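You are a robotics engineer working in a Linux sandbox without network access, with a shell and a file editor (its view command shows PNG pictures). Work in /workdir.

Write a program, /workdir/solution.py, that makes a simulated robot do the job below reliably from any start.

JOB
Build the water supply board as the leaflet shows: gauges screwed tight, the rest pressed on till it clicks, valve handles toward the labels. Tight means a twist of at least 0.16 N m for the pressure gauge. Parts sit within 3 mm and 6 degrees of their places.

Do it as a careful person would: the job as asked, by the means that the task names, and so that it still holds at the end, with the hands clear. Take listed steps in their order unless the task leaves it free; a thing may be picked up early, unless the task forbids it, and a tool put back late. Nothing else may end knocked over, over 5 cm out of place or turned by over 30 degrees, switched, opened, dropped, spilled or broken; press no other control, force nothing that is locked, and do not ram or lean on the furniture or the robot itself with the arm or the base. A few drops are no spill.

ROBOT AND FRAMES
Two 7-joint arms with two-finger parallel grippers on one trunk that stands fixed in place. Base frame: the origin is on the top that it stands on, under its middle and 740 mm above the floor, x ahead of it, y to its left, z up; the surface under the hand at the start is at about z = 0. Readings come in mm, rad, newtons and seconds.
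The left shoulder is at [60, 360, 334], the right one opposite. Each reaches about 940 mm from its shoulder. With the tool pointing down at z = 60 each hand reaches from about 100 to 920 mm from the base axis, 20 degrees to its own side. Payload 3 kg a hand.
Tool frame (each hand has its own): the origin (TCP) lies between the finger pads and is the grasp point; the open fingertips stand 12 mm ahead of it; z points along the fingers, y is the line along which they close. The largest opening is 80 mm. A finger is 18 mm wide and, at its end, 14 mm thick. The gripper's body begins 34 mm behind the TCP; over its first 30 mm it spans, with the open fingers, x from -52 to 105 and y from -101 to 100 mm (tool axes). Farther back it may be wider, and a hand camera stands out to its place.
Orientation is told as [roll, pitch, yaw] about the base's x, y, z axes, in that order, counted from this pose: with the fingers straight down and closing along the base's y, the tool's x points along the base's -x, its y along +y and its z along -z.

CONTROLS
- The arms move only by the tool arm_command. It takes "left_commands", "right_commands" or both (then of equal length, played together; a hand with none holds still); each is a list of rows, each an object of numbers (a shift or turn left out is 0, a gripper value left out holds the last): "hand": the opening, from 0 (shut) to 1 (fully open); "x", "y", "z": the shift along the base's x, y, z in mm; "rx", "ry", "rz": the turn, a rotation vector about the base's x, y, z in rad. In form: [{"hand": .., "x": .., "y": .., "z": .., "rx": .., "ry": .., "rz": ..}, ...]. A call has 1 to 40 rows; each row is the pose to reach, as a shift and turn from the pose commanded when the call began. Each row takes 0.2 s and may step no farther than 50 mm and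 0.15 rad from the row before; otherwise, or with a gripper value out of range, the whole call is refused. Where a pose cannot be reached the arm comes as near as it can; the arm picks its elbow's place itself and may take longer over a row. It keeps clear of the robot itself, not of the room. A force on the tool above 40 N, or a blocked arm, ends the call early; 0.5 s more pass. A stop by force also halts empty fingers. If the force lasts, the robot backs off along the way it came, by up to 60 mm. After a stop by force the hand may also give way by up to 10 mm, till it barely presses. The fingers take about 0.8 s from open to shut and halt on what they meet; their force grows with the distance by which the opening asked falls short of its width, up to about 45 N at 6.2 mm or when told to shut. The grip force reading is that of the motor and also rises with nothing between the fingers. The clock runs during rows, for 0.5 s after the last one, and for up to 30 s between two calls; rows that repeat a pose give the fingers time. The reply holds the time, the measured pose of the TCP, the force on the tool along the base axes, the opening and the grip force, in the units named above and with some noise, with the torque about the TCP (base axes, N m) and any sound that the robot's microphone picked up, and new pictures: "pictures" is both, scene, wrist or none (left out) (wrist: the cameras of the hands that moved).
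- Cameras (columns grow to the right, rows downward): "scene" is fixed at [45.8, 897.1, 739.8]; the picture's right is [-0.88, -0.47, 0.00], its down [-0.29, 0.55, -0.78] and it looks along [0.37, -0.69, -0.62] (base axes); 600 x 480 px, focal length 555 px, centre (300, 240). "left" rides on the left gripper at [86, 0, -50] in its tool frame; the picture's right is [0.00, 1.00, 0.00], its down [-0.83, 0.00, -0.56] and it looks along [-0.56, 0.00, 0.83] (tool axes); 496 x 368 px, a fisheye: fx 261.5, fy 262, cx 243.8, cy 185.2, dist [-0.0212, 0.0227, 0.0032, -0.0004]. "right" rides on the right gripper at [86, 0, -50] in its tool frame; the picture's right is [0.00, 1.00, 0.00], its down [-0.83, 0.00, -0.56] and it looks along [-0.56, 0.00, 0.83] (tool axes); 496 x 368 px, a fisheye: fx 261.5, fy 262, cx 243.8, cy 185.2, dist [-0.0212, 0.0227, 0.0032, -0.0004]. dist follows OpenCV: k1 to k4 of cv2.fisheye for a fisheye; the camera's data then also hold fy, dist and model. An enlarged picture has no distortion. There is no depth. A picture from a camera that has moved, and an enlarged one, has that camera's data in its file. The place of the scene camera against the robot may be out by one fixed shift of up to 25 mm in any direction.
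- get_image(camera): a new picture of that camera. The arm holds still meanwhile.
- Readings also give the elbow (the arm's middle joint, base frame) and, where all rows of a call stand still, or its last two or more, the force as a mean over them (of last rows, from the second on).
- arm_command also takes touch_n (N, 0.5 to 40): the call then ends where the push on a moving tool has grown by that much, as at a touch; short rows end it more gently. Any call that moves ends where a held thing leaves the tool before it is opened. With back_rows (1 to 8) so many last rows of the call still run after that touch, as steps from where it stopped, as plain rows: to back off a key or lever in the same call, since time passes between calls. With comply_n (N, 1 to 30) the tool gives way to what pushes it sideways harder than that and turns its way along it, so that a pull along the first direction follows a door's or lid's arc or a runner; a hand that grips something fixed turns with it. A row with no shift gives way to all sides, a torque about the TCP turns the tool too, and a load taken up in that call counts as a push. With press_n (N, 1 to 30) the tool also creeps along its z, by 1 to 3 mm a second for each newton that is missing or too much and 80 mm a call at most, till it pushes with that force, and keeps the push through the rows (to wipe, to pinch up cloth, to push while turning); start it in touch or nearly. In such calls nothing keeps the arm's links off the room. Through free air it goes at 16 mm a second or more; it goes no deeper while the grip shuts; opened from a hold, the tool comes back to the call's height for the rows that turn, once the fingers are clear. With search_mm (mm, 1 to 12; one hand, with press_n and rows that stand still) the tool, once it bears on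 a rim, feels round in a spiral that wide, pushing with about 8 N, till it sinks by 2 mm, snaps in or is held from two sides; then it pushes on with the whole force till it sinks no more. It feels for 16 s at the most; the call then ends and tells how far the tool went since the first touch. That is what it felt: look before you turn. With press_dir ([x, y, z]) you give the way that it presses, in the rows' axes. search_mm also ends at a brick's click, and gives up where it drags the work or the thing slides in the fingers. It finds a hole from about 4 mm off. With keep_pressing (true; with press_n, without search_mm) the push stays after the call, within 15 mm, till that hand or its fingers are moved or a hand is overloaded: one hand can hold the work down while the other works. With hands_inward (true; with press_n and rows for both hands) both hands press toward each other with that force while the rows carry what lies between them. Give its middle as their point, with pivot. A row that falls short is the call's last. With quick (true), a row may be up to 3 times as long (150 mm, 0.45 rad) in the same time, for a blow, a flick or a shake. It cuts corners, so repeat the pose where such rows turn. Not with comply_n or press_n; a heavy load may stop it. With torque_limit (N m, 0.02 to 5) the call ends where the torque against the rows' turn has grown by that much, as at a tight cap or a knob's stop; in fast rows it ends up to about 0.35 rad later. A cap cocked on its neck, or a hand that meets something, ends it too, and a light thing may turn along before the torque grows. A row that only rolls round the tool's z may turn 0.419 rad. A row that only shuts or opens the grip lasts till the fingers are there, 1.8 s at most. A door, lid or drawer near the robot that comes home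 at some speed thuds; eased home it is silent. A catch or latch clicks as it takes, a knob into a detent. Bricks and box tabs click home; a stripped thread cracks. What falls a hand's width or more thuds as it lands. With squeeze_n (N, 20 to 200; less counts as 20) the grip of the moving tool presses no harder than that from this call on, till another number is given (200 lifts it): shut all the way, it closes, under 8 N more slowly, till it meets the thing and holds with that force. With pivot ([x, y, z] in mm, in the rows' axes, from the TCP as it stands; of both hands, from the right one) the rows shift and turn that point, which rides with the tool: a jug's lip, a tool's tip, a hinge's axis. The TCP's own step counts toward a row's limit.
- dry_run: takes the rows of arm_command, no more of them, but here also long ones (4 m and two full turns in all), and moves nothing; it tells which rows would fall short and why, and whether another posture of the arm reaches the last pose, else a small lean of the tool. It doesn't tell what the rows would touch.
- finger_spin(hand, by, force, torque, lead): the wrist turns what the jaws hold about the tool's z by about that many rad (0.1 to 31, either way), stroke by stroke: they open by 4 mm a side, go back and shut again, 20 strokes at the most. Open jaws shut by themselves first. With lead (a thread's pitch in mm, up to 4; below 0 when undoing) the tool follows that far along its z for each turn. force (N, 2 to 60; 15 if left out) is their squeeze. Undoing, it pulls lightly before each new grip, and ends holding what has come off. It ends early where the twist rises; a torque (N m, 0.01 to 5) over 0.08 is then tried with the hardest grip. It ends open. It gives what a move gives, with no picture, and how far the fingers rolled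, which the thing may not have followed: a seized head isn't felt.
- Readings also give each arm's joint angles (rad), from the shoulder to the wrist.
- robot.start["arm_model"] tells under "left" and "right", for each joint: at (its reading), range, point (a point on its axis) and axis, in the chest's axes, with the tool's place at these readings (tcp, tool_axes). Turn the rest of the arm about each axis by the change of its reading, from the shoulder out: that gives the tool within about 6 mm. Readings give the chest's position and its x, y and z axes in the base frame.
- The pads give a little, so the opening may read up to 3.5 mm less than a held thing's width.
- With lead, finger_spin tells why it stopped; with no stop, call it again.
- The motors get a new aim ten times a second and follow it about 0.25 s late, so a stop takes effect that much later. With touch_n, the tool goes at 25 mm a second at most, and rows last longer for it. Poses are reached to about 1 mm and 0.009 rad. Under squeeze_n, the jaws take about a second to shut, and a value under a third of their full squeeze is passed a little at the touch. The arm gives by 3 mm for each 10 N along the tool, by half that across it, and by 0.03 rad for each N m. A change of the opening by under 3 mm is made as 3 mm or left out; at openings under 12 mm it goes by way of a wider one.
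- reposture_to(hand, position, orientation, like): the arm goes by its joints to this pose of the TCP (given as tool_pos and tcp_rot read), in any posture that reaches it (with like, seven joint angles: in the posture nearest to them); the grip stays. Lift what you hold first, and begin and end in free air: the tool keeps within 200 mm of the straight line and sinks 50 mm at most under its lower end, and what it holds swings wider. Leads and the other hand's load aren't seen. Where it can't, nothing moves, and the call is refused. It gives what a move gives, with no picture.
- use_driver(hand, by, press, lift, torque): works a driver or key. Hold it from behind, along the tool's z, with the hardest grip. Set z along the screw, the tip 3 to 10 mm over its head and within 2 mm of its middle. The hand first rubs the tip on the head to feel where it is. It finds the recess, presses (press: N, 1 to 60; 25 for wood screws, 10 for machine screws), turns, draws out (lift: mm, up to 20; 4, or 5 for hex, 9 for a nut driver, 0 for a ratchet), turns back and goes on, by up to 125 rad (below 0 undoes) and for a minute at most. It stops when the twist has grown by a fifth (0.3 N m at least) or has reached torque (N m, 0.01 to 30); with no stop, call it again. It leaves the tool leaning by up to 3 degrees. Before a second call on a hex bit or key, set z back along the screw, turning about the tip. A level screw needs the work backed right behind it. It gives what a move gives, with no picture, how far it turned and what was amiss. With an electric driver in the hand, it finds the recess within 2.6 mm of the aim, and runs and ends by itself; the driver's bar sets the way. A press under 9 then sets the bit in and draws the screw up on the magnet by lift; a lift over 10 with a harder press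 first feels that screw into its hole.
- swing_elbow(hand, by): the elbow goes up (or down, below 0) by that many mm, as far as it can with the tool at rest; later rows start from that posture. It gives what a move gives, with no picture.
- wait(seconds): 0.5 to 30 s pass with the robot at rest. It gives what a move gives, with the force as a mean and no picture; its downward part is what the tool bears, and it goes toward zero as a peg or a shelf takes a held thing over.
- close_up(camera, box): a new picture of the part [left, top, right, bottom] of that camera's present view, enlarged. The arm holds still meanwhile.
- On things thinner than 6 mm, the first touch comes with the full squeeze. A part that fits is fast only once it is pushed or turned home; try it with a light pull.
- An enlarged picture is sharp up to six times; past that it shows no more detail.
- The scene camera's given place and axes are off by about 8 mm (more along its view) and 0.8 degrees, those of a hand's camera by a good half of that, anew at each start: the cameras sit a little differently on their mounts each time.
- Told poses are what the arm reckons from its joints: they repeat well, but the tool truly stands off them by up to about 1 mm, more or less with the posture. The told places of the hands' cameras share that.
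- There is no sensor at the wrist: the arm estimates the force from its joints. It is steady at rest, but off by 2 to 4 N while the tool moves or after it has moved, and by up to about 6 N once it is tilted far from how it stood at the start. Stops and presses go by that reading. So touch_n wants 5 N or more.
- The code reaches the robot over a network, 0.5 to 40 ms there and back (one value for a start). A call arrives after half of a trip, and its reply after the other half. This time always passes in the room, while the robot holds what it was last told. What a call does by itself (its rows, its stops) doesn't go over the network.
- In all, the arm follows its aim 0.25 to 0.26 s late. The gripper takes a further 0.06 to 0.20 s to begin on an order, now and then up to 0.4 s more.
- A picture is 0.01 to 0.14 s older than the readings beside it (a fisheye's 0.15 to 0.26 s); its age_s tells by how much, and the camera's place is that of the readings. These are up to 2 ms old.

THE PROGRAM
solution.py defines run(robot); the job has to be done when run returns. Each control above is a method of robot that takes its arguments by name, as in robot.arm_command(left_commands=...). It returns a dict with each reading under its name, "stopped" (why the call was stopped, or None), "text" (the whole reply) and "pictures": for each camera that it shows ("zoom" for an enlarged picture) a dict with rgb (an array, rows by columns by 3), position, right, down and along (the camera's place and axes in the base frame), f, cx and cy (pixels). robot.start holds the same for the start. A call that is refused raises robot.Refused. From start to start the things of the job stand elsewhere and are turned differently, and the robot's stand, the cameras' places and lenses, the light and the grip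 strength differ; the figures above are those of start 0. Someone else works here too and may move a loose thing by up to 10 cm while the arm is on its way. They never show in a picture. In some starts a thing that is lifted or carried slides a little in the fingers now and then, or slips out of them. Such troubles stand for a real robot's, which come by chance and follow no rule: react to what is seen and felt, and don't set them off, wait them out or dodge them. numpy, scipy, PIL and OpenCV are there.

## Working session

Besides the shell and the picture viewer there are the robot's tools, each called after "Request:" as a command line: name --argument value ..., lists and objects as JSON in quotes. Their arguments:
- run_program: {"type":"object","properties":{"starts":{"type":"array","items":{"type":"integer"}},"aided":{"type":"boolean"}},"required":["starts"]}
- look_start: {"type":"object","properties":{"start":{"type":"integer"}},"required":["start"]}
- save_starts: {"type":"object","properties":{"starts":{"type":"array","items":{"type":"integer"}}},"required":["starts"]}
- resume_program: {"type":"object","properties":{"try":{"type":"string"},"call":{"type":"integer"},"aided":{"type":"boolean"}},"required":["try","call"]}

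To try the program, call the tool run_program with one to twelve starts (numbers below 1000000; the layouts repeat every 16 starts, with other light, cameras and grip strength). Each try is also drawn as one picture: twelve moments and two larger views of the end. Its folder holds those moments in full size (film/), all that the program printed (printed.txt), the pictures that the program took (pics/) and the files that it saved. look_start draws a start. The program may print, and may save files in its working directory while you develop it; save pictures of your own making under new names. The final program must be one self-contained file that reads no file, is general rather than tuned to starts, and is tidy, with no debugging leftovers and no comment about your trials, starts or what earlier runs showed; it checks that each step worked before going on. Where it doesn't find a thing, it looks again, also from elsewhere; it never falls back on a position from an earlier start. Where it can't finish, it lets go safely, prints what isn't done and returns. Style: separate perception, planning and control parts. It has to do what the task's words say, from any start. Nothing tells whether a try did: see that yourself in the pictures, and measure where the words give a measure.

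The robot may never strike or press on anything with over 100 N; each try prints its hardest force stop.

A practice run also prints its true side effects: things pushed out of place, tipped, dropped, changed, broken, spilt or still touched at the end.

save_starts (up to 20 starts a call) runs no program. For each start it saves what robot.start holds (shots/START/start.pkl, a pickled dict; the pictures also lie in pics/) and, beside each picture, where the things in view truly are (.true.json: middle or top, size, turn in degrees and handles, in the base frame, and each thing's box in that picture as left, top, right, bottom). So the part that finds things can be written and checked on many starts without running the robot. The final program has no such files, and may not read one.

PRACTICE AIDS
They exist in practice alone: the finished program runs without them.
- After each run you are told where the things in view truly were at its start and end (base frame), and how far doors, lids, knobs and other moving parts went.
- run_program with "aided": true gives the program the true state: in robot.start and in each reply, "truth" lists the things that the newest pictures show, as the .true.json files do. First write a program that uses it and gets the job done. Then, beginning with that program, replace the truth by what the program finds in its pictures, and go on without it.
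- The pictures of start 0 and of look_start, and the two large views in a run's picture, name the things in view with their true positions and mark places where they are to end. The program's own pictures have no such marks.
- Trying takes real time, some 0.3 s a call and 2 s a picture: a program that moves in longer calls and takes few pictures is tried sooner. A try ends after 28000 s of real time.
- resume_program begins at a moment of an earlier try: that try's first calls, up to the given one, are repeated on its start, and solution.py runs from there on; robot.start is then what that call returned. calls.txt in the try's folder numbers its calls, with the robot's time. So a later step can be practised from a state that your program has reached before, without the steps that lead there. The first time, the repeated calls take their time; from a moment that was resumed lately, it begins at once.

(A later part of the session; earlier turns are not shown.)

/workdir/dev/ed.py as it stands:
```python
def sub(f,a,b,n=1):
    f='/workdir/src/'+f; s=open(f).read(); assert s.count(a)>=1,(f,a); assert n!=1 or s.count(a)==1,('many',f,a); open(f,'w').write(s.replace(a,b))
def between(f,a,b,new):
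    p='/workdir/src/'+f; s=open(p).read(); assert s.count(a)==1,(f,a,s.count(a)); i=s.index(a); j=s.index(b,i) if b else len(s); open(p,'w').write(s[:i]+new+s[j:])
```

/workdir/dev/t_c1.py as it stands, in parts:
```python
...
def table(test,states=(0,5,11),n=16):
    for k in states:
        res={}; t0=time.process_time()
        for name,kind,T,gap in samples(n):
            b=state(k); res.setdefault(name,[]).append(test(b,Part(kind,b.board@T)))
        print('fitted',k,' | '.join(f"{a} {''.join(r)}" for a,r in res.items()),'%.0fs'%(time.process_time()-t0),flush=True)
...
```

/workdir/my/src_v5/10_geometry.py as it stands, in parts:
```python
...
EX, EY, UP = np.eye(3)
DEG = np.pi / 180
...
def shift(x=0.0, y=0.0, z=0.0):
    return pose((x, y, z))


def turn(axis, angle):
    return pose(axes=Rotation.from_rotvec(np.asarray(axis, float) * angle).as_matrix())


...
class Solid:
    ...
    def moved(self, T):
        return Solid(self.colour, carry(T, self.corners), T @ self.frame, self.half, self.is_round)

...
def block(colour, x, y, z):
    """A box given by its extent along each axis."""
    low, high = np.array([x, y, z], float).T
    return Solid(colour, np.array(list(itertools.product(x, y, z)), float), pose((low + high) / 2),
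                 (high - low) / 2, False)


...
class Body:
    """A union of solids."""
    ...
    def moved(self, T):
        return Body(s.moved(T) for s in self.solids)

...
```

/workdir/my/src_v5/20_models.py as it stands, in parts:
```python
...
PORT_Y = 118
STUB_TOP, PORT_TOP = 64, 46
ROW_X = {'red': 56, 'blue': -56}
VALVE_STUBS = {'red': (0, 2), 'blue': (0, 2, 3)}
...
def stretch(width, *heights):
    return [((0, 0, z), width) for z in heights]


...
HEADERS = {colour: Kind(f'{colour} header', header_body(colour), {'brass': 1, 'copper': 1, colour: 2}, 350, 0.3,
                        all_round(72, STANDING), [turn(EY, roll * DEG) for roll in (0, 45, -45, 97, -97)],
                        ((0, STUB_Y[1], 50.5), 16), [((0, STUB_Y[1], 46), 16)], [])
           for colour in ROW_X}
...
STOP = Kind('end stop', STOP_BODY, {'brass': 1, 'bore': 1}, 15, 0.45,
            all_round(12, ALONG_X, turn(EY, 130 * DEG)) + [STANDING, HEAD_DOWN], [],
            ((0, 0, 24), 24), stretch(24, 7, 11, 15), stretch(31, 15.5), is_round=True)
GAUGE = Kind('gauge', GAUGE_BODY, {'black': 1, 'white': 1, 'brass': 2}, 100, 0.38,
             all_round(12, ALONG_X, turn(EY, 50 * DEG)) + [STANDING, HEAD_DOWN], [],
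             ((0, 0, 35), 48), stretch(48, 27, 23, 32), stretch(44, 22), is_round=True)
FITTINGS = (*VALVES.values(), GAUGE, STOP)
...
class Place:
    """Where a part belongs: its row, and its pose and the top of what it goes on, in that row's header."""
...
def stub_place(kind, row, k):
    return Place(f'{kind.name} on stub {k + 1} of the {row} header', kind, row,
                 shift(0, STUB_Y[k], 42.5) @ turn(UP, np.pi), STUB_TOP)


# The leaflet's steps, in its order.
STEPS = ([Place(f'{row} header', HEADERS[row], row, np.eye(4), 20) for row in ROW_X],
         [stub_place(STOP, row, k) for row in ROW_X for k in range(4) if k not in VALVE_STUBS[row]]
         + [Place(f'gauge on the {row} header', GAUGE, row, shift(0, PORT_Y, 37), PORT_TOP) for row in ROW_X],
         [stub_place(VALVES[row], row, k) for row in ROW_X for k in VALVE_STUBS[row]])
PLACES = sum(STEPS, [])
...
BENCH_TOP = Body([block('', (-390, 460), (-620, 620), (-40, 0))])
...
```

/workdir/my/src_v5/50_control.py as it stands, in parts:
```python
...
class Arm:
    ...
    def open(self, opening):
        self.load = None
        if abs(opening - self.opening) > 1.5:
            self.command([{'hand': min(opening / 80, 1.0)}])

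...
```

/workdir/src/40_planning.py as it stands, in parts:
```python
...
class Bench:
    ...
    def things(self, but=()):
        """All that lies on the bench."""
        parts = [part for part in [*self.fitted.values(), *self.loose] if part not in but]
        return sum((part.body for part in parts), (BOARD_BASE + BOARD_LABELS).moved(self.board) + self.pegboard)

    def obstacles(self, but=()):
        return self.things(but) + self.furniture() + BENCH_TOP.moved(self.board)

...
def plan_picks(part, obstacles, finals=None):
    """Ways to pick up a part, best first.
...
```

```bash
cd /workdir; sed -n 290,560p src/60_job.py
```

```text
        self.crew.use(arm.hand)
        self.scout.check_grip(arm)
        finals = seating_grasps(bench, next(p for p in PLACES if p.kind is kind and p not in bench.fitted))
        for rest in resting_poses(kind, arm.grasp):
            ways = plan_put_downs(bench, self.crew.space(arm), kind, arm.grasp, rest, arm.pose[:3, 3], finals)
            T = self.crew.come_down(arm, ways)
            if T is not None:
                break
        else:
            raise Setback(f'there was no room to put the {kind.name} down')
        if arm.feel(shift(z=-8) @ T) > 13:
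            arm.feel(shift(z=-8) @ T, 12)
        bench.loose.append(arm.part)
        arm.open(arm.grasp.opening)
        arm.leave()

    def make_room(self, part):
        """Moves a part that can't be taken as it lies to a free spot, or else one of its neighbours."""
        for other in sorted(self.bench.loose, key=lambda other: np.linalg.norm(other.centre - part.centre)):
            if other.body.distance(part.centre, 200) < 130 and any(self.picks(other)):
                arm = self.pick_up(self.picks(part if other is part else self.examined(other)))
                if arm:
                    return self.put_down(arm)
                break
        raise Setback(f'the {part.kind.name} could not be gripped', part.centre)

    def examined(self, part):
        return self.scout.examine(part, nearer_hand(part.centre))

    def clear_board(self):
        """Moves aside the fittings that would be in the way, or out of reach, once the board is full."""
        for _ in range(8):
            part = next((part for part in self.bench.loose
                         if gets_shut_in(self.bench, part) and any(self.picks(part))), None)
            if part is None:
                return
            part = self.examined(part)
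            if gets_shut_in(self.bench, part):
                self.make_room(part)


class Fitter:
    """Fits the parts, and makes good what goes wrong."""

    def __init__(self, crew, scout):
        self.crew, self.scout, self.bench = crew, scout, crew.bench
        self.handler, self.fast, self.done = Handler(crew, scout), set(), set()
        self.old_clicks, self.turned = 0, {}

    def build(self):
        for step in STEPS:
            self.persist(self.handler.clear_board, 3)
            for place in step:
                if place.kind not in FITTINGS or HEADER_PLACES[place.row] in self.done:
                    self.persist(lambda: self.fit(place), 8)

    def persist(self, task, attempts):
        """Tries a task again after each setback, once the hands are free and all parts are accounted for."""
        trouble = None
        for _ in range(attempts):
            try:
                self.free_hands()
                if trouble:
                    self.scout.search(trouble.where)
                return task()
            except Setback as setback:
                print(f'Setback: {setback}.')
                trouble = setback

    def free_hands(self):
        for arm in self.crew.arms.values():
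            arm.leave()
        for arm in self.crew.arms.values():
            if arm.load:
                self.handler.put_down(arm)

    def has_clicked(self):
        return self.crew.rig.clicks > self.old_clicks

    def fit(self, place):
        """Puts a part on its place, unless one is there, and works on it till it is fast and seen to be right.

        A valve no longer turns once it has clicked, so it is set straight before it is pushed home.
        """
        arm = self.come_back(place) if place in self.bench.fitted else self.put_on(place)
        for attempt in range(6):
            seat, found = self.scout.inspect(arm, place)
            askew = 0.0 if found is None else difference(seat, found)[1][2]
            if place.kind is not GAUGE and self.has_clicked():
                self.fast.add(place)
            if place in self.fast:
                if abs(askew) < 7 * DEG:
                    self.done.add(place)
                return arm.leave()
            if found is None:
                del self.bench.fitted[place]
                raise Setback(f'the {place.name} did not stay in its place', seat[:3, 3])
            if place.kind is GAUGE:
                self.screw_in(arm, place, found)
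            elif place.kind in VALVES.values() and abs(askew) > (2 + attempt / 2) * DEG:
                self.straighten(arm, place, found, askew)
            else:
                self.push_home(arm, place, found)
            arm.rise_to(arm.way.poses[1][2, 3])
        raise Setback(f'the {place.name} is not yet as it should be')

    def come_over(self, arm, grasp, place):
        ways = plan_seatings(self.bench, self.crew.space(arm), grasp, place, arm.joints)
        return self.crew.come_down(arm, sorted(ways, key=lambda way: way.cost)) is not None

    def come_back(self, place):
        """Brings an empty hand over a part that is on its place. Returns that arm."""
        for hand, grasps in seating_grasps(self.bench, place).items():
            if grasps:
                arm = self.crew.use(hand)
                arm.grasp = max(grasps, key=lambda grasp: grasp.merit)
                arm.open(arm.grasp.opening)
                if self.come_over(arm, arm.grasp, place):
                    return arm
        raise Setback(f'no arm could get back to the {place.name}')

    def put_on(self, place):
        """Fetches a part and sets it on its place, pressing all but a valve as far as the grip allows.

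        Returns the arm, which has let go and stands over the part.
        """
        arm = self.handler.fetch(place)
        if not self.come_over(arm, arm.grasp, place):
            raise Setback(f'the {arm.hand} arm could not bring the {place.name} to its place')
        self.old_clicks = self.crew.rig.clicks
        try:
            self.set_on(arm, place)
            if not (self.has_clicked() or place.kind in VALVES.values()):
                arm.press(8 if place.kind is GAUGE else 22, 2)
            arm.ease()
            arm.open(arm.grasp.opening)
        finally:
            if not arm.load:
                self.bench.fitted[place] = Part(place.kind, self.bench.seat(place))
        arm.rise_to(arm.way.poses[1][2, 3])
        return arm

    def set_on(self, arm, place):
        for _ in range(3):
            T = self.line_up(arm, place)
            if self.enter_port(arm, T) if place.kind is GAUGE else self.slide_on(arm, place, T):
                return
            arm.rise_to(T[2, 3] + 45)
        raise Setback(f'the {place.name} would not go on')

    def line_up(self, arm, place):
        """Brings the held part just over its place. Returns the tool pose at which it will be home."""
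        for _ in range(3):
            T = self.scout.sight_seat(arm, place) @ arm.grasp.local
            move, rotation = difference(above(T), arm.pose)
            arm.move(above(T))
            if np.linalg.norm(move) < 3 and np.linalg.norm(rotation) < 2 * DEG:
                break
        return T

    def slide_on(self, arm, place, T):
        """Lowers the held part toward the tool pose T. Returns whether it went well past the rim."""
        rim = T[2, 3] + place.rim - place.seat[2, 3]
        arm.move(shift(z=rim + 8 - T[2, 3]) @ T)
        arm.feel(shift(z=-2) @ T)
        if arm.pose[2, 3] > rim - 7:
            arm.press(12, 1, search_mm=5)
            arm.ease()
        return arm.pose[2, 3] < rim - 7 or self.has_clicked()

    def enter_port(self, arm, T):
        """Touches a port's rim with the held gauge, and then lowers it in. Returns whether it went below the rim."""
        beside = T @ shift(y=5)
        arm.move(shift(z=16) @ beside)
        arm.feel(beside)
        rim = arm.pose[2, 3]
        arm.rise_to(rim + 3)
        arm.move(shift(z=rim + 3 - T[2, 3]) @ T)
        arm.feel(T)
        if arm.pose[2, 3] > rim - 2:
            arm.press(10, 1, search_mm=5)
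            arm.ease()
        return arm.pose[2, 3] < rim - 2

    def push_home(self, arm, place, T):
        """Presses on the part at this pose with the fingertips, harder each time, till it clicks."""
        kind = place.kind
        top = pose(carry(T, (*kind.upright[0][:2], kind.height)), arm.pose[:3, :3]) @ shift(z=-FINGERTIP)
        arm.move(shift(z=10) @ top)
        arm.shut()
        arm.feel(shift(z=-3) @ top)
        for depth in (0, 3, 5, 7, 9):
            if not self.has_clicked():
                arm.press(30, 2)
                if depth:
                    arm.shove(depth)
                arm.ease()
        arm.move(shift(z=10) @ top)
        arm.open(arm.grasp.opening)

    def grip_on_place(self, arm, place, T):
        """Grips the part that stands at this pose from straight above."""
        part = Part(place.kind, T)
        tool = pose(carry(T, arm.grasp.point), axes_from(-UP, arm.pose[:3, 0]))
        arm.move(shift(z=30) @ tool)
        arm.take(part, replace(arm.grasp, local=inverse(T) @ tool, width=place.kind.upright[1]))
        arm.load = None

    def straighten(self, arm, place, T, askew):
        """Turns back a valve that stands askew at this pose."""
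        self.grip_on_place(arm, place, T)
        arm.twist(-askew, 0.4)
        arm.open(arm.grasp.opening)

    def screw_in(self, arm, place, T):
        """Screws a gauge that stands in its port tight. One that binds too early is taken out again."""
        self.grip_on_place(arm, place, T)
        arm.press(8, 1.6)
        turned, is_tight = arm.screw(30, GAUGE_TORQUE)
        self.turned[place] = self.turned.get(place, 0) + turned
        if is_tight and self.turned[place] > GAUGE_TURNS:
            self.fast.add(place)
        elif is_tight:
            arm.screw(-self.turned.pop(place) - 2 * np.pi, 2 * GAUGE_TORQUE)
            arm.shut()
            arm.load = GAUGE
            del self.bench.fitted[place]
            raise Setback(f'the {place.name} bound before it was home')
        arm.open(arm.grasp.opening)


def run(robot):
    done = set()
    crew = Crew(robot)
    try:
        scout = Scout(crew)
        scout.get_bearings()
        scout.search()
        fitter = Fitter(crew, scout)
        done = fitter.done
        fitter.build()
        fitter.persist(crew.rest, 3)
        for arm in crew.arms.values():
            if arm.load:
                arm.let_go()
    except Setback as setback:
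        print(f'Gave up: {setback}.')
    left = [place.name for place in PLACES if place not in done]
    print(f'Not done: {", ".join(left)}.' if left else 'The water supply board is built.')
```

```bash
cd /workdir; ls runs | tail -20; cat dev/t_l1.py; cat dev/t_c1.py; cat dev/hooks.py; cat dev/mk.sh; cat dev/t_j1.py
```

```text
030_start13
030_start14
030_start15
030_start2
030_start6
030_start7
030_start8
030_start9
031_start0
031_start12
031_start13
031_start15
031_start17
031_start18
031_start19
031_start20
031_start21
031_start24
031_start25
031_start27
import sys; exec(open('/workdir/dev/jb.py').read())
SLAB=Body([block('wood',(207,415),(-222,222),(50,60))])
SHEET=Body([block('paper',(0,0.1),(-210,210),(0,60)).moved(shift(219,0,60)@turn(EY,27*DEG))])
ims=[]
for run in sys.argv[1:]:
    J=Job(run); B=J.board; ix=[i for _,t in J.surveys[0]['tiles'] for i in t]
    tr=[t for i in ix for t in J.log[i]['truth'] or [] if t['name']=='leaflet' and t['centre'][0]<800][:1]
    V=[J.view(i) for i in range(0,max(ix)+1)]
    edge=carry(B,np.linspace((219,-200,60),(219,200,60),9))
    ok=[v for v in V if (v.shows(edge)&~v.hides(edge)).sum()>=3 and v.eye[0]<edge[0,0]+30]
    T,s=fit_pose(SHEET,B,ok,SLAB.moved(B),(6,0.01,0.01,1e-4,1e-4,0.03),(12,8,5,3,2))
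    L=inverse(B)@T; print(run,len(ok),'dx %.1f yaw %.1f s %.2f'%(carry(L,(219,0,60))[0]-219,heading(L[:3,0])/DEG,s),[(np.array(t['centre'])-B[:3,3]-(309,0,193),t['yaw']+90) for t in tr],flush=True)
    v=min(ok,key=lambda v:v.grain(edge[6])+9*(not v.shows(edge[6],40))); ims.append(overlay(v,[SHEET.moved(T)],(edge[6],70),380,SLAB.moved(B)))
ims+=[0*ims[0]]*(8-len(ims)); cv2.imwrite('my/o.png',np.vstack([np.hstack(ims[:4]),np.hstack(ims[4:8])])[...,::-1])
# coverage of the channel between the board and the stand
import sys; argv=sys.argv; __name__='x'
exec(open('/workdir/dev/t_g1.py').read())
def samples(n,seed=0):
    rng=np.random.default_rng(seed)
    for name,kind,rest in (('stop lying',STOP,ALONG_X),('stop up',STOP,STANDING),('gauge up',GAUGE,STANDING),('gauge down',GAUGE,HEAD_DOWN),('gauge side',GAUGE,ALONG_X),('valve',VALVES['red'],None)):
        for k in range(n):
            R=turn(UP,rng.uniform(0,6.28))@(kind.rests[rng.integers(48)] if rest is None else rest)@pose(-kind.middle); C=carry(R,kind.body.corners())
            lo,hi=116-C[:,0].min(),207-C[:,0].max()
            if hi<lo: continue
            x=lo+(hi-lo)*(k+0.5)/n
            yield name,kind,shift(x,rng.uniform(-190,190),-C[:,2].min())@R,hi-x
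def state(k):
    b=Bench(shift(330,-55,0)); b.fitted={p:Part(p.kind,b.seat(p)) for p in PLACES[:k]}; return b
def table(test,states=(0,5,11),n=16):
    for k in states:
        res={}; t0=time.process_time()
        for name,kind,T,gap in samples(n):
            b=state(k); res.setdefault(name,[]).append(test(b,Part(kind,b.board@T)))
        print('fitted',k,' | '.join(f"{a} {''.join(r)}" for a,r in res.items()),'%.0fs'%(time.process_time()-t0),flush=True)
if len(argv)>1:
    SNUG=Body([block('grey',(207,415),(-222,222),(0,60)),block('grey',(-1,110),(-215,215),(0,300)).moved(shift(221,0,60)@turn(EY,27*DEG))])
    def test(b,p):
        if any(plan_picks(p,b.obstacles())): return '#'
        return 's' if any(plan_picks(p,b.things()+SNUG.moved(b.board)+BENCH_TOP.moved(b.board))) else '.'
    table(test,tuple(map(int,argv[1:])))


# ---- development hooks ----
import pickle as _pk, time as _tm, functools as _ft, traceback as _tb
np.set_printoptions(precision=1,suppress=True,linewidth=200)
_LOG=[]; _CALLS=[]; _FITS=[]; _T0=_tm.time(); _S={'t':0,'n':0,'truth':None,'depth':0}
_F=open('log.txt','w')
_KINDS={'hot ball valve':VALVES['red'],'cold ball valve':VALVES['blue'],'brass end stop':STOP,'pressure gauge':GAUGE,'hot water header':HEADERS['red'],'cold water header':HEADERS['blue']}
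def _say(*a): print('%4d %5.0f %5.0f'%(_S['n'],_S['t'],_tm.time()-_T0),' '*_S['depth'],*a,file=_F,flush=True)
_print=print
def print(*a,**k):
    if 'file' not in k: _say('PRINT',*a)
    _print(*a,**k)
_call=Rig.call
def _logged(self,control,**a):
    class R:
        Refused=self.robot.Refused
    robot=self.robot
    def f(**a):
        try: r=getattr(robot,control)(**a)
        except robot.Refused as e:
            _CALLS.append((_S['n'],control,a,None)); _say('[refused]',control,str(e)[:200],np.round(a.get('like',[]),2).tolist()); raise
        _S['n']+=1; _CALLS.append((_S['n'],control,a,{k:v for k,v in r.items() if k not in('pictures','text','truth')}))
        _S['t']=r.get('time_s',_S['t'])
        if control in('get_image','close_up'):
            pic=list(r['pictures'].values())[0]; _S['truth']=r.get('truth')
            _LOG.append(dict(pic=pic,cam=a['camera'],tag=control,n=_S['n'],state={k:v for k,v in {**self.readings,**r}.items() if k.startswith(('left_','right_'))},truth=r.get('truth')))
            pic['index']=len(_LOG)-1
        else:
            odd=[f'{k}: {str(v)[:130]}' for k,v in r.items() if 'short' in k or 'reach' in k or k=='heard' or (k=='stopped' and v)]
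            if control=='finger_spin' or 'search_mm' in a: odd.append(' | '.join(l for l in r['text'].split('\n') if not l.startswith(('left_','right_','chest','time')))[:400])
            if odd: _say('[%s]'%control,*odd)
        return r
    setattr(R,control,staticmethod(f)); self.robot=R
    try: return _call(self,control,**a)
    finally: self.robot=robot
Rig.call=_logged
_vinit=View.__init__
def _vi(self,picture,*a,**k):
    _vinit(self,picture,*a,**k); self.index=picture.get('index')
View.__init__=_vi
def _tilt(T): return angle_between(T[:3,2],UP)/DEG
def _vs_truth(p):
    ts=[t for t in _S['truth'] or [] if _KINDS.get(t['name']) is p.kind]
    if not ts: return ''
    t=min(ts,key=lambda t:np.linalg.norm(p.centre-t['centre']))
    return f"err{p.centre-t['centre']} tilt {_tilt(p.pose):.0f}/{t['tilt']}"+(f" turn {t.get('yaw')}" if p.kind in VALVES.values() and t['tilt']<20 else '')
def _d(x):
    if isinstance(x,Part): return f'<{x.kind.name} {x.centre.round().astype(int).tolist()} t{_tilt(x.pose):.0f}>'
    if isinstance(x,Arm): return x.hand
    if isinstance(x,(Place,Kind)): return x.name
    if isinstance(x,Grasp): return f"{'UP' if x.upright else 'side'} w{x.width:.0f}+{x.spare:.0f} at{x.local[:3,3]} m{x.merit:.1f}"+(' SKEW' if x.skew else '')
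    if isinstance(x,np.ndarray): return str(x[:3,3])+f't{min(_tilt(x),180-_tilt(x)):.0f}' if x.shape==(4,4) else str(x) if x.size<8 else ''
    if isinstance(x,(float,np.floating)): return f'{x:.2f}'
    if isinstance(x,tuple): return '('+' '.join(map(_d,x))+')'
    if isinstance(x,list) and x and isinstance(x[0],float): return str(np.array(x))
    if isinstance(x,(str,int,bool,np.bool_)) or x is None: return str(x)
    return ''
def _trace(cls,name,after=None,enter=True):
    f=getattr(cls,name)
    @_ft.wraps(f)
    def g(self,*a,**k):
        head=' '.join(filter(None,[name,_d(self),*map(_d,a),*[f'{n}={_d(v)}' for n,v in k.items()]]))
        if enter: _say(head)
        _S['depth']+=1
        try: r=f(self,*a,**k)
        except Setback as e:
            _S['depth']-=1
            if not hasattr(e,'told'): e.told=True; _say(head,'!!',e)
            raise
        _S['depth']-=1
        if after or not enter: _say('=' if enter else head+' =',_d(r),after(self,r,*a) if after else '')
        return r
    setattr(cls,name,g)
def _state(arm,*a): return f"at {arm.pose[:3,3]} F{arm.reading('force')} w{arm.opening:.1f}"
for _n in ('take','feel','press','shove','ease','screw','shut','twist','let_go'): _trace(Arm,_n,_state,False)
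for _n in ('fetch','pick_up','hand_over','put_down','make_room','clear_board'): _trace(Handler,_n)
for _n in ('fit','set_on','push_home','screw_in','straighten','come_back'): _trace(Fitter,_n)
_trace(Scout,'get_bearings',lambda s,r:f'{s.bench.board[:3,3]} {heading(s.bench.board[:3,0])/DEG:.2f}')
_trace(Scout,'survey',lambda s,r,*a:' '.join(map(_d,s.bench.loose)))
_trace(Scout,'examine',lambda s,r,*a:_vs_truth(r)+f' c{r.certainty:.2f}')
_trace(Scout,'recheck',lambda s,r,arm,p:_vs_truth(p)+' '+_S['fit'],False)
_trace(Scout,'check_grip',lambda s,r,arm,*a:_d(arm.grasp)+' '+_vs_truth(arm.part)+' '+_S['fit'],False)
_trace(Scout,'sight_seat',lambda s,r,arm,pl:f"off{(r-s.bench.seat(pl))[:3,3]} "+_S['fit'],False)
_trace(Scout,'inspect',lambda s,r,arm,pl:_vs_truth(Part(pl.kind,r[0]))+('' if r[1] is None else ' askew %.1f high %.1f #%d'%(difference(*r)[1][2]/DEG,difference(*r)[0][2],len(_FITS))),False)
_swing=Arm.swing
def _sw(self,a,b):
    r=_swing(self,a,b)
    if not r and _CALLS[-1][3] is not None: _say('swing left its line',self.hand,self.joints,a,b)
    return r
Arm.swing=_sw
_travel=Arm.travel
def _tr(self,space,goal):
    r=_travel(self,space,goal)
    if not r: _say('travel failed',self.hand,self.joints,goal)
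    return r
Arm.travel=_tr
_fit_pose=fit_pose
def fit_pose(body,T,views,others,spread,*a,**k):
    import sys
    r=_fit_pose(body,T,views,others,spread,*a,**k); who=sys._getframe(1).f_code.co_name
    who="inspect" if who=="find_seated" else who
    if who in("recheck","find_seat","inspect"): _note(who,body,T,views,others,r)
    return r
_fit_held=fit_held
def fit_held(part,tool,views,others,*a,**k):
    r=_fit_held(part,tool,views,others,*a,**k); _note('held',part.kind.body,part.pose,views,others,r,tool=tool); return r
def _plain(b): return [(s.colour,s.corners,s.frame,s.half,s.is_round) for s in b.solids]
def _note(who,body,T,views,others,r,**more):
    c=body.centres.mean(0); rot=difference(T,r[0])[1]/DEG
    _S['fit']=f'#{len(_FITS)} s{r[1]:.2f} d{carry(r[0],c)-carry(T,c)} r{rot}'
    _FITS.append(dict(who=who,body=_plain(body),T=T,T1=r[0],score=r[1],others=_plain(others),views=[(v.index,v.calibration.offset.copy(),v.calibration.cast,_plain(v.cover)) for v in views],**more))
_interpret=Scout.interpret
def _int(self,tiles,*a):
    _SURVEYS.append(dict(board=self.bench.board,tiles=[(t.centre,[v.index for v in t.views]) for t in tiles],cal={h:(x.calibration.offset,x.calibration.cast) for h,x in self.crew.arms.items()}))
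    return _interpret(self,tiles,*a)
_SURVEYS=[]; Scout.interpret=_int
_fit=Fitter.fit
def _snap(self,place):
    b=self.bench
    _SNAPS.append(dict(n=_S['n'],place=PLACES.index(place),board=b.board,peg=_plain(b.pegboard),loose=[(p.kind.name,p.pose) for p in b.loose],fitted={PLACES.index(k):p.pose for k,p in b.fitted.items()},done=[PLACES.index(p) for p in self.done],cal={h:(x.calibration.offset,x.calibration.cast) for h,x in self.crew.arms.items()}))
    _pk.dump(_SNAPS,open('snaps.pkl','wb'))
    return _fit(self,place)
_SNAPS=[]; Fitter.fit=_snap
_run=run
def run(robot):
    try: _run(robot)
    except Exception: _say(_tb.format_exc()); raise
    finally:
        for e in _LOG: e['pic']=dict(e['pic'],rgb=cv2.imencode('.png',np.ascontiguousarray(e['pic']['rgb']))[1])
        _pk.dump(dict(log=_LOG,calls=_CALLS,fits=_FITS,surveys=_SURVEYS),open('job.pkl','wb'))
#!/bin/bash
cd /workdir; cat src/*.py dev/hooks.py "$@" > solution.py; python -m py_compile solution.py && wc -l solution.py
# the whole job's decisions, offline, with ideal arms
import sys; argv=sys.argv; __name__='x'
exec(open('/workdir/dev/t_g1.py').read())
class FArm:
    def __init__(s,h): s.hand=h; s.load=None; s.joints=HOME; s.pose=np.eye(4)
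    def leave(s): pass
    def open(s,w): s.load=None
    def feel(s,T,f=8): s.pose=shift(z=8)@T; print('        put at',s.part.centre.round()); return 8
    part=Arm.part
class FCrew:
    def __init__(s,bench): s.bench=bench; s.arms={h:FArm(h) for h in HANDS}
    def use(s,h): return s.arms[h]
    def space(s,arm): return Space(arm.hand,s.bench.obstacles(),PARKED,s.bench.lane()).carrying(arm.load,arm.grasp)
    def come_down(s,arm,ways):
        w=next(iter(ways),None); return w and w.poses[2]
class FScout:
    def examine(s,p,h): return p
    def check_grip(s,*a): pass
    def search(s,*a): pass
def pick_up(self,picks):
    pk=next(picks,None)
    if not pk: return None
    self.tried.append(pk); arm=self.crew.arms[pk.hand]; arm.load,arm.grasp=pk.part.kind,replace(pk.grasp,skew=0,spare=12); arm.pose=pk.way.poses[0]; arm.joints=pk.way.posture
    self.bench.loose.remove(pk.part); print('     pick',pk.part.kind.name,pk.part.centre.round().astype(int)[:2],gdesc(pk)); return arm
def hand_over(self,giver,finals):
    mt=next(plan_meetings(self.bench,giver.hand,giver.grasp,finals,giver.joints),None)
    if not mt: raise Setback('no meeting')
    t=self.crew.arms[OTHER[giver.hand]]; t.load,t.grasp=giver.load,mt.grasp; giver.load=None; t.joints=mt.taking.posture; return t
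def fit(self,place):
    arm=self.handler.fetch(place); ways=list(plan_seatings(self.bench,self.crew.space(arm),arm.grasp,place,arm.joints))
    if not ways: raise Setback('no seating')
    w=min(ways,key=lambda w:w.cost); print(f'  {place.name} {arm.hand} cost {w.cost:.1f} t {time.process_time()-T0:.0f}',flush=True)
    arm.load=None; self.bench.fitted[place]=Part(place.kind,self.bench.seat(place)); self.done.add(place)
Handler.pick_up=pick_up; Handler.hand_over=hand_over; Fitter.fit=fit
_p=Fitter.persist; Fitter.persist=lambda s,t,n:_p(s,t,min(n,2))
for s in map(int,argv[1:]):
    bench=bench_of(s); print('start',s,bench.board[:2,3].round()); T0=time.process_time()
    bench.loose=[p for p in bench.loose if not (s==2 and np.linalg.norm(p.centre[:2]-(313,50))<5)]
    f=Fitter(FCrew(bench),FScout()); f.build(); print('start',s,'done',len(f.done),'t',round(time.process_time()-T0),flush=True)
```

View /workdir/start0/pics/000_scene.png

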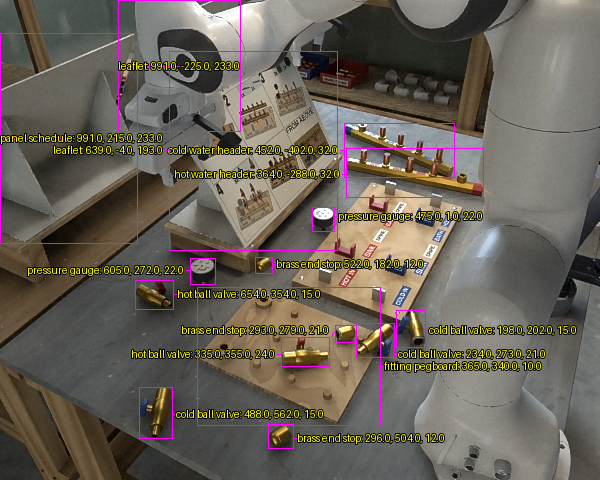

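```bash
cd /workdir; grep -nE "fit |PRINT|clear_board|make_room|examine|survey|= <" runs/031_start25/log.txt | cut -c1-210 | head -70
```

```text
3:  47    51    62  survey None
5: 189   211   672  clear_board
6: 189   211   682  fit red header
8: 189   211   688    examine <red header [385, -355, 32] t0> right
9: 197   251   730    = <red header [384, -355, 32] t0> err[-0.5  1.3  0. ] tilt 0/0 c0.52
26: 226   297   790  fit blue header
28: 226   297   791    examine <blue header [454, -487, 32] t0> right
29: 234   309   812    = <blue header [455, -486, 32] t0> err[1.  1.9 0. ] tilt 0/0 c0.43
46: 260   348   851  clear_board
47: 260   348   855  fit end stop on stub 2 of the red header
49: 260   348   865    examine <end stop [465, 388, 12] t90> left
50: 269   365   880    = <end stop [464, 389, 12] t90> err[-0.5  0.3  0.2] tilt 90/90 c0.82
75: 324   445  1001  fit end stop on stub 4 of the red header
77: 324   445  1005    examine <end stop [512, -6, 13] t96> right
78: 331   455  1035    = <end stop [511, -6, 12] t90> err[0.  0.4 0.2] tilt 90/90 c0.89
80: 331   455  1037    make_room <end stop [511, -6, 12] t90>
81: 331   455  1039     examine <gauge [469, 92, 24] t90> left
82: 343   482  1064     = <gauge [469, 92, 24] t90> err[ 0.4 -1.5 -0.2] tilt 90/91 c0.71
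94: 363   517  1109    examine <end stop [511, -6, 12] t90> right
95: 373   535  1133    = <end stop [511, -5, 12] t90> err[0.4 1.2 0.2] tilt 90/90 c0.85
97: 373   535  1134    make_room <end stop [511, -5, 12] t90>
98: 373   535  1135    make_room <end stop [511, -5, 12] t90> !! the end stop could not be gripped
99: 373   535  1135  PRINT Setback: the end stop could not be gripped.
100: 373   535  1135  fit end stop on stub 4 of the red header
102: 373   535  1138    examine <end stop [511, -5, 12] t90> right
103: 380   551  1155    = <end stop [511, -6, 12] t90> err[0.3 0.5 0.2] tilt 90/90 c0.85
105: 380   551  1156    make_room <end stop [511, -6, 12] t90>
106: 380   551  1156    make_room <end stop [511, -6, 12] t90> !! the end stop could not be gripped
107: 380   551  1156  PRINT Setback: the end stop could not be gripped.
108: 380   551  1156  fit end stop on stub 4 of the red header
110: 380   551  1161    examine <end stop [511, -6, 12] t90> right
111: 387   566  1180    = <end stop [512, -5, 12] t90> err[0.6 0.7 0.2] tilt 90/90 c0.88
113: 387   566  1180    make_room <end stop [512, -5, 12] t90>
114: 387   566  1181    make_room <end stop [512, -5, 12] t90> !! the end stop could not be gripped
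115: 387   566  1181  PRINT Setback: the end stop could not be gripped.
116: 387   566  1181  fit end stop on stub 4 of the red header
118: 387   566  1184    examine <end stop [512, -5, 12] t90> right
119: 394   582  1204    = <end stop [511, -5, 12] t90> err[0.5 0.8 0.2] tilt 90/90 c0.89
121: 394   582  1204    make_room <end stop [511, -5, 12] t90>
122: 394   582  1205    make_room <end stop [511, -5, 12] t90> !! the end stop could not be gripped
123: 394   582  1205  PRINT Setback: the end stop could not be gripped.
124: 394   582  1205  fit end stop on stub 4 of the red header
126: 394   582  1209    examine <end stop [511, -5, 12] t90> right
127: 401   597  1226    = <end stop [511, -5, 12] t90> err[0.4 0.6 0.2] tilt 90/90 c0.84
129: 401   597  1227    make_room <end stop [511, -5, 12] t90>
130: 401   597  1227    make_room <end stop [511, -5, 12] t90> !! the end stop could not be gripped
131: 401   597  1227  PRINT Setback: the end stop could not be gripped.
132: 401   597  1227  fit end stop on stub 4 of the red header
134: 401   597  1230    examine <end stop [511, -5, 12] t90> right
135: 408   612  1246    = <end stop [511, -6, 12] t90> err[0.1 0.2 0.2] tilt 90/90 c0.87
137: 408   612  1246    make_room <end stop [511, -6, 12] t90>
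138: 408   612  1247    make_room <end stop [511, -6, 12] t90> !! the end stop could not be gripped
139: 408   612  1247  PRINT Setback: the end stop could not be gripped.
140: 408   612  1247  fit end stop on stub 4 of the red header
142: 408   612  1249    examine <end stop [511, -6, 12] t90> right
143: 415   626  1268    = <end stop [512, -5, 12] t90> err[0.6 0.9 0.2] tilt 90/90 c0.90
145: 415   626  1268    make_room <end stop [512, -5, 12] t90>
146: 415   626  1268    make_room <end stop [512, -5, 12] t90> !! the end stop could not be gripped
147: 415   626  1268  PRINT Setback: the end stop could not be gripped.
148: 415   626  1268  fit end stop on stub 4 of the red header
150: 415   626  1272    examine <end stop [512, -5, 12] t90> right
151: 422   641  1289    = <end stop [511, -5, 12] t90> err[0.2 1.1 0.2] tilt 90/90 c0.88
153: 422   641  1290    make_room <end stop [511, -5, 12] t90>
154: 422   641  1290    make_room <end stop [511, -5, 12] t90> !! the end stop could not be gripped
155: 422   641  1290  PRINT Setback: the end stop could not be gripped.
156: 422   641  1290  fit end stop on stub 2 of the blue header
158: 422   641  1294    examine <end stop [511, -5, 12] t90> right
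159: 429   656  1312    = <end stop [511, -5, 12] t90> err[0.2 0.8 0.2] tilt 90/90 c0.87
161: 429   656  1312    make_room <end stop [511, -5, 12] t90>
162: 429   656  1313    make_room <end stop [511, -5, 12] t90> !! the end stop could not be gripped
```

```bash
cd /workdir; grep -nE "fit |PRINT|clear_board|make_room|examine|survey|= <" runs/031_start27/log.txt | cut -c1-210 | head -60; cat dev/t_g1.py | head -40; cat dev/t_c2.py
```

```text
3:  49    54    65  survey None
5: 189   203   749  clear_board
6: 189   203   750   examine <gauge [481, -8, 22] t0> right
7: 197   243   794   = <gauge [481, -8, 22] t0> err[ 0.3 -0.2  0.1] tilt 0/0 c0.70
8: 197   243   794   make_room <gauge [481, -8, 22] t0>
20: 215   274   836  fit red header
22: 215   274   838    examine <red header [370, -277, 32] t0> left
23: 224   291   854    = <red header [370, -279, 32] t0> err[-0.3 -1.6  0. ] tilt 0/0 c0.52
40: 251   329   892  fit blue header
42: 251   329   893    examine <blue header [395, -412, 32] t0> right
43: 262   346   911    = <blue header [396, -411, 32] t0> err[ 0.7 -0.2  0.1] tilt 0/0 c0.59
67: 298   397   972  clear_board
68: 298   397   974  fit end stop on stub 2 of the red header
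70: 298   397   977    examine <end stop [455, 435, 21] t90> left
71: 309   416   995    = <end stop [455, 434, 21] t90> err[ 0.7 -0.7  0.2] tilt 90/90 c0.85
95: 356   480  1081  fit end stop on stub 4 of the red header
97: 356   480  1084    examine <end stop [368, 459, 16] t130> left
98: 366   495  1099    = <end stop [368, 459, 16] t130> err[ 0.5 -0.4 -0.7] tilt 130/130 c0.80
134: 430   581  1210  fit end stop on stub 2 of the blue header
136: 430   581  1212    examine <end stop [524, 202, 12] t90> left
137: 441   597  1229    = <end stop [523, 201, 13] t94> err[-0.4  0.1  0.9] tilt 94/90 c0.77
139: 441   597  1229    make_room <end stop [523, 201, 13] t94>
140: 441   597  1230     examine <gauge [458, 163, 22] t0> left
141: 449   612  1247     = <gauge [458, 162, 22] t0> err[0.3 0.2 0.1] tilt 0/0 c0.65
145: 459   629  1261  PRINT Setback: the gauge has moved.
146: 460   631  1262  fit end stop on stub 2 of the blue header
148: 460   631  1264    examine <end stop [523, 202, 12] t90> left
149: 471   648  1284    = <end stop [523, 202, 12] t90> err[0.3 0.6 0.2] tilt 90/90 c0.79
151: 471   648  1284    make_room <end stop [523, 202, 12] t90>
152: 471   648  1285     examine <gauge [458, 162, 22] t0> left
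153: 479   662  1303     = <gauge [504, 93, 22] t180> err[0.7 0.1 0.1] tilt 180/180 c0.63
155: 479   662  1303    make_room <end stop [523, 202, 12] t90> !! the end stop could not be gripped
156: 479   662  1303  PRINT Setback: the end stop could not be gripped.
157: 479   662  1303  fit end stop on stub 2 of the blue header
159: 479   662  1304    examine <end stop [523, 201, 12] t90> left
160: 486   676  1319    = <end stop [523, 202, 12] t90> err[0.1 0.6 0.2] tilt 90/90 c0.88
162: 486   676  1320    make_room <end stop [523, 202, 12] t90>
163: 486   676  1320     examine <blue valve [464, 304, 24] t94> left
164: 493   688  1337     = <blue valve [464, 304, 24] t94> err[-0.8 -0.   0. ] tilt 94/94 c0.80
176: 516   733  1383    examine <end stop [523, 202, 12] t90> left
177: 527   750  1406    = <end stop [523, 200, 13] t95> err[-0.2 -1.2  1. ] tilt 95/90 c0.75
179: 527   750  1408    make_room <end stop [523, 200, 13] t95>
186: 543   774  1427  PRINT Setback: the right hand touched something on its way to the end stop.
187: 545   777  1428  fit end stop on stub 2 of the blue header
189: 545   777  1430    examine <end stop [523, 201, 13] t95> left
190: 556   795  1448    = <end stop [523, 201, 12] t90> err[0.  0.2 0.2] tilt 90/90 c0.76
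192: 556   795  1448    make_room <end stop [523, 201, 12] t90>
205: 579   833  1498    examine <end stop [681, 417, 12] t90> left
206: 587   843  1507    = <end stop [680, 416, 12] t90> err[-0.3 -0.9  0.2] tilt 90/90 c0.91
237: 644   923  1612  fit gauge on the red header
239: 644   923  1612    examine <gauge [680, -426, 23] t0> right
240: 652   935  1624    = <gauge [681, -426, 22] t0> err[ 1.  -0.   0.1] tilt 0/0 c0.82
266: 687  1059  1750  fit gauge on the blue header
268: 687  1059  1750    examine <gauge [504, 93, 22] t180> left
269: 698  1076  1768    = <gauge [503, 93, 22] t180> err[-0.   0.4  0.1] tilt 180/180 c0.52
271: 698  1076  1768    make_room <gauge [503, 93, 22] t180>
272: 698  1076  1768    make_room <gauge [503, 93, 22] t180> !! the gauge could not be gripped
273: 698  1076  1768  PRINT Setback: the gauge could not be gripped.
274: 698  1076  1768  fit gauge on the blue header
276: 698  1076  1768    examine <gauge [503, 93, 22] t180> left
exec(open('/workdir/dev/lib.py').read()); exec(open('/workdir/dev/sv.py').read())
BYNAME={k.name:k for k in KINDS.values()}
def bench_of(s):
    import os
    f=f'my/board{s}.pkl'
    if not os.path.exists(f): pickle.dump(load_survey(s)[0].board,open(f,'wb'))
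    bench=Bench(pickle.load(open(f,'rb'))); inv=pickle.load(open(f'my/inv{s}.pkl','rb')); bench.pegboard=PEGBOARD.moved(inv[-1][1])
    bench.loose=[Part(BYNAME[n],T) for n,T in inv[:-1]]; return bench
def gdesc(p):
    g=p.grasp; T=p.way.poses[-1]; e=(p.way.poses[0]-p.way.poses[1])[:3,3].round().astype(int).tolist()
    return f"{p.hand[0]} {'UP' if g.upright else 'side'} w{g.width:.0f}+{g.spare:.0f} at{g.local[:3,3].round().astype(int).tolist()} tilt{angle_between(T[:3,2],-UP)/DEG:.0f} m{g.merit:.1f}"+(' SKEW' if g.skew else '')+(f' e{e}' if e!=[0,0,65] else '')
if __name__=='__main__':
  for s in map(int,sys.argv[1:]):
    bench=bench_of(s); print('start',s,bench.board[:2,3].round()); T0=time.process_time()
    for place in PLACES:
            t0=time.process_time(); finals=seating_grasps(bench,place); t1=time.process_time()
            cands=sorted([p for p in bench.loose if p.kind is place.kind],key=lambda p:bench.finished().distance(p.centre[None],500)[0])
            for part in cands:
                pk=next(plan_picks(part,bench.obstacles([part]),finals),None)
                if pk: break
                a=next(plan_picks(part,bench.obstacles([part])),None)
                print('    ! no pick',part.kind.name,part.centre.round(),round(tilt_of(part.pose)),'any:',a and gdesc(a))
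            t2=time.process_time(); m=''
            bench.loose.remove(part)
            if pk and not pk.grasp.upright:
                mt=next(plan_meetings(bench,pk.hand,pk.grasp,finals[OTHER[pk.hand]],pk.way.posture),None)
                m='! NO MEETING' if mt is None else f"meet{mt.giving.poses[0][:3,3].round().astype(int).tolist()} x{abs(pk.grasp.local[:3,1]@mt.grasp.local[:3,1]):.2f} m{mt.grasp.merit:.1f}"
            print(f"  {place.kind.name:11s} {len(finals['left']):2d}/{len(finals['right']):2d}",part.centre.round().astype(int)[:2],gdesc(pk) if pk else '! NONE',m,f'{t1-t0:.1f} {t2-t1:.1f} {time.process_time()-t2:.1f}',flush=True)
            bench.fitted[place]=Part(place.kind,bench.seat(place))
import sys; A=sys.argv[1:]; sys.argv=sys.argv[:1]
exec(open('/workdir/dev/t_c1.py').read())
SNUG=Body([block('grey',(207,415),(-222,222),(0,60)),block('grey',(-1,110),(-215,215),(0,300)).moved(shift(221,0,60)@turn(EY,27*DEG))])
_cg=candidate_grasps
def plain_of(part): return next(_cg(part,NOTHING))
def slid(part,obstacles):
    plain=plain_of(part); lying=abs(part.pose[2,2])<0.5
    for skew in (0,18,35) if lying else (0,):
        yield [g for g in (replace(g,slide=s,skew=k*DEG) for g in plain for s in (-22,-11,11,22) for k in {skew,-skew}) if g.opening<=80]
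def test(b,p):
    global candidate_grasps
    candidate_grasps=_cg; kind=p.kind; grips=kind.grips
    if any(plan_picks(p,b.obstacles())): return '#'
    O=b.things()+SNUG.moved(b.board)+BENCH_TOP.moved(b.board)
    if any(plan_picks(p,O)): return 's'
    try:
        extra={GAUGE:stretch(13,6)+stretch(48,40),STOP:stretch(24,21,3)}.get(kind)
        if extra:
            kind.grips=extra+grips; side_grasps.cache_clear()
            if any(plan_picks(p,O)): return 'g'
        candidate_grasps=slid
        return 'l' if any(plan_picks(p,O)) else '.'
    finally: kind.grips=grips; side_grasps.cache_clear()
res={}
for name,kind,T,gap in samples(24):
    if name.split()[0] in A:
        b=state({STOP:4,GAUGE:6}.get(kind,11)); res.setdefault(name,[]).append(test(b,Part(kind,b.board@T)))
for a,r in res.items(): print(a,''.join(r))
```

```bash
cd /workdir; python - <<'E'
exec(open('/workdir/dev/ed.py').read())
sub('20_models.py',"""            ((0, 0, 24), 24), stretch(24, 7, 11, 15), stretch(31, 15.5), is_round=True)""",
"""            ((0, 0, 24), 24), stretch(24, 7, 11, 15, 21, 3), stretch(31, 15.5), is_round=True)""")
sub('20_models.py',"""             ((0, 0, 35), 48), stretch(48, 27, 23, 32), stretch(44, 22), is_round=True)""",
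"""             ((0, 0, 35), 48), stretch(48, 27, 23, 32, 40) + stretch(13, 6), stretch(44, 22), is_round=True)""")
sub('20_models.py',"ROW_X = {'red': 56, 'blue': -56}","ROW_X = {'blue': -56, 'red': 56}")
sub('20_models.py',"""# The leaflet's steps, in its order.
STEPS = ([Place(f'{row} header', HEADERS[row], row, np.eye(4), 20) for row in ROW_X],
         [stub_place(STOP, row, k) for row in ROW_X for k in range(4) if k not in VALVE_STUBS[row]]
         + [Place(f'gauge on the {row} header', GAUGE, row, shift(0, PORT_Y, 37), PORT_TOP) for row in ROW_X],
""","""# The leaflet's steps, in its order. The row next to the leaflet comes last, which keeps the gap between them open.
STEPS = ([Place(f'{row} header', HEADERS[row], row, np.eye(4), 20) for row in ROW_X],
         [place for row in ROW_X
          for place in (*(stub_place(STOP, row, k) for k in range(4) if k not in VALVE_STUBS[row]), gauge_place(row))],
""")
sub('20_models.py',"""# The leaflet's steps, in its order. The""","""def gauge_place(row):
    return Place(f'gauge on the {row} header', GAUGE, row, shift(0, PORT_Y, 37), PORT_TOP)


# The leaflet's steps, in its order. The""")
E
cat > dev/t_c8.py <<'E'
import sys; A=sys.argv[1:]; sys.argv=sys.argv[:1]
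exec(open('/workdir/dev/t_c1.py').read())
SNUG=Body([block('grey',(207,415),(-222,222),(0,60)),block('grey',(-1.5,110),(-228,228),(0,300)).moved(shift(216.4,0,60)@turn(EY,27*DEG))])
def test(b,p):
    if any(plan_picks(p,b.obstacles())): return '#'
    return 's' if any(plan_picks(p,b.things()+SNUG.moved(b.board)+BENCH_TOP.moved(b.board))) else '.'
table(test,tuple(map(int,A)),20)
E
export OMP_NUM_THREADS=1 OPENBLAS_NUM_THREADS=1; (python dev/t_c8.py 0 6 > my/a.txt 2>&1 & python dev/t_c8.py 2 11 > my/b.txt 2>&1; wait); cat my/a.txt my/b.txt
```

```text
fitted 0 stop lying #################### | stop up ###############s.### | gauge up #################### | gauge down #################### | gauge side #################### | valve #################### 11s
fitted 6 stop lying .######...#..#..s.#. | stop up #####s#.##.###s...#. | gauge up #################### | gauge down #################### | gauge side #################### | valve #####.##.###ss##.### 46s
fitted 2 stop lying .#######ss#ss#..s.#s | stop up #####s########s...#. | gauge up #################### | gauge down #################### | gauge side #################### | valve #####s##########.### 33s
fitted 11 stop lying .##.###...#..#...... | stop up ###..s#..#...#s..... | gauge up ####s####s##.#s##### | gauge down #####ss#.#.#####..## | gauge side ####s##s#.#.##s.#... | valve ..#.#....s##.ss#..s. 85s
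```

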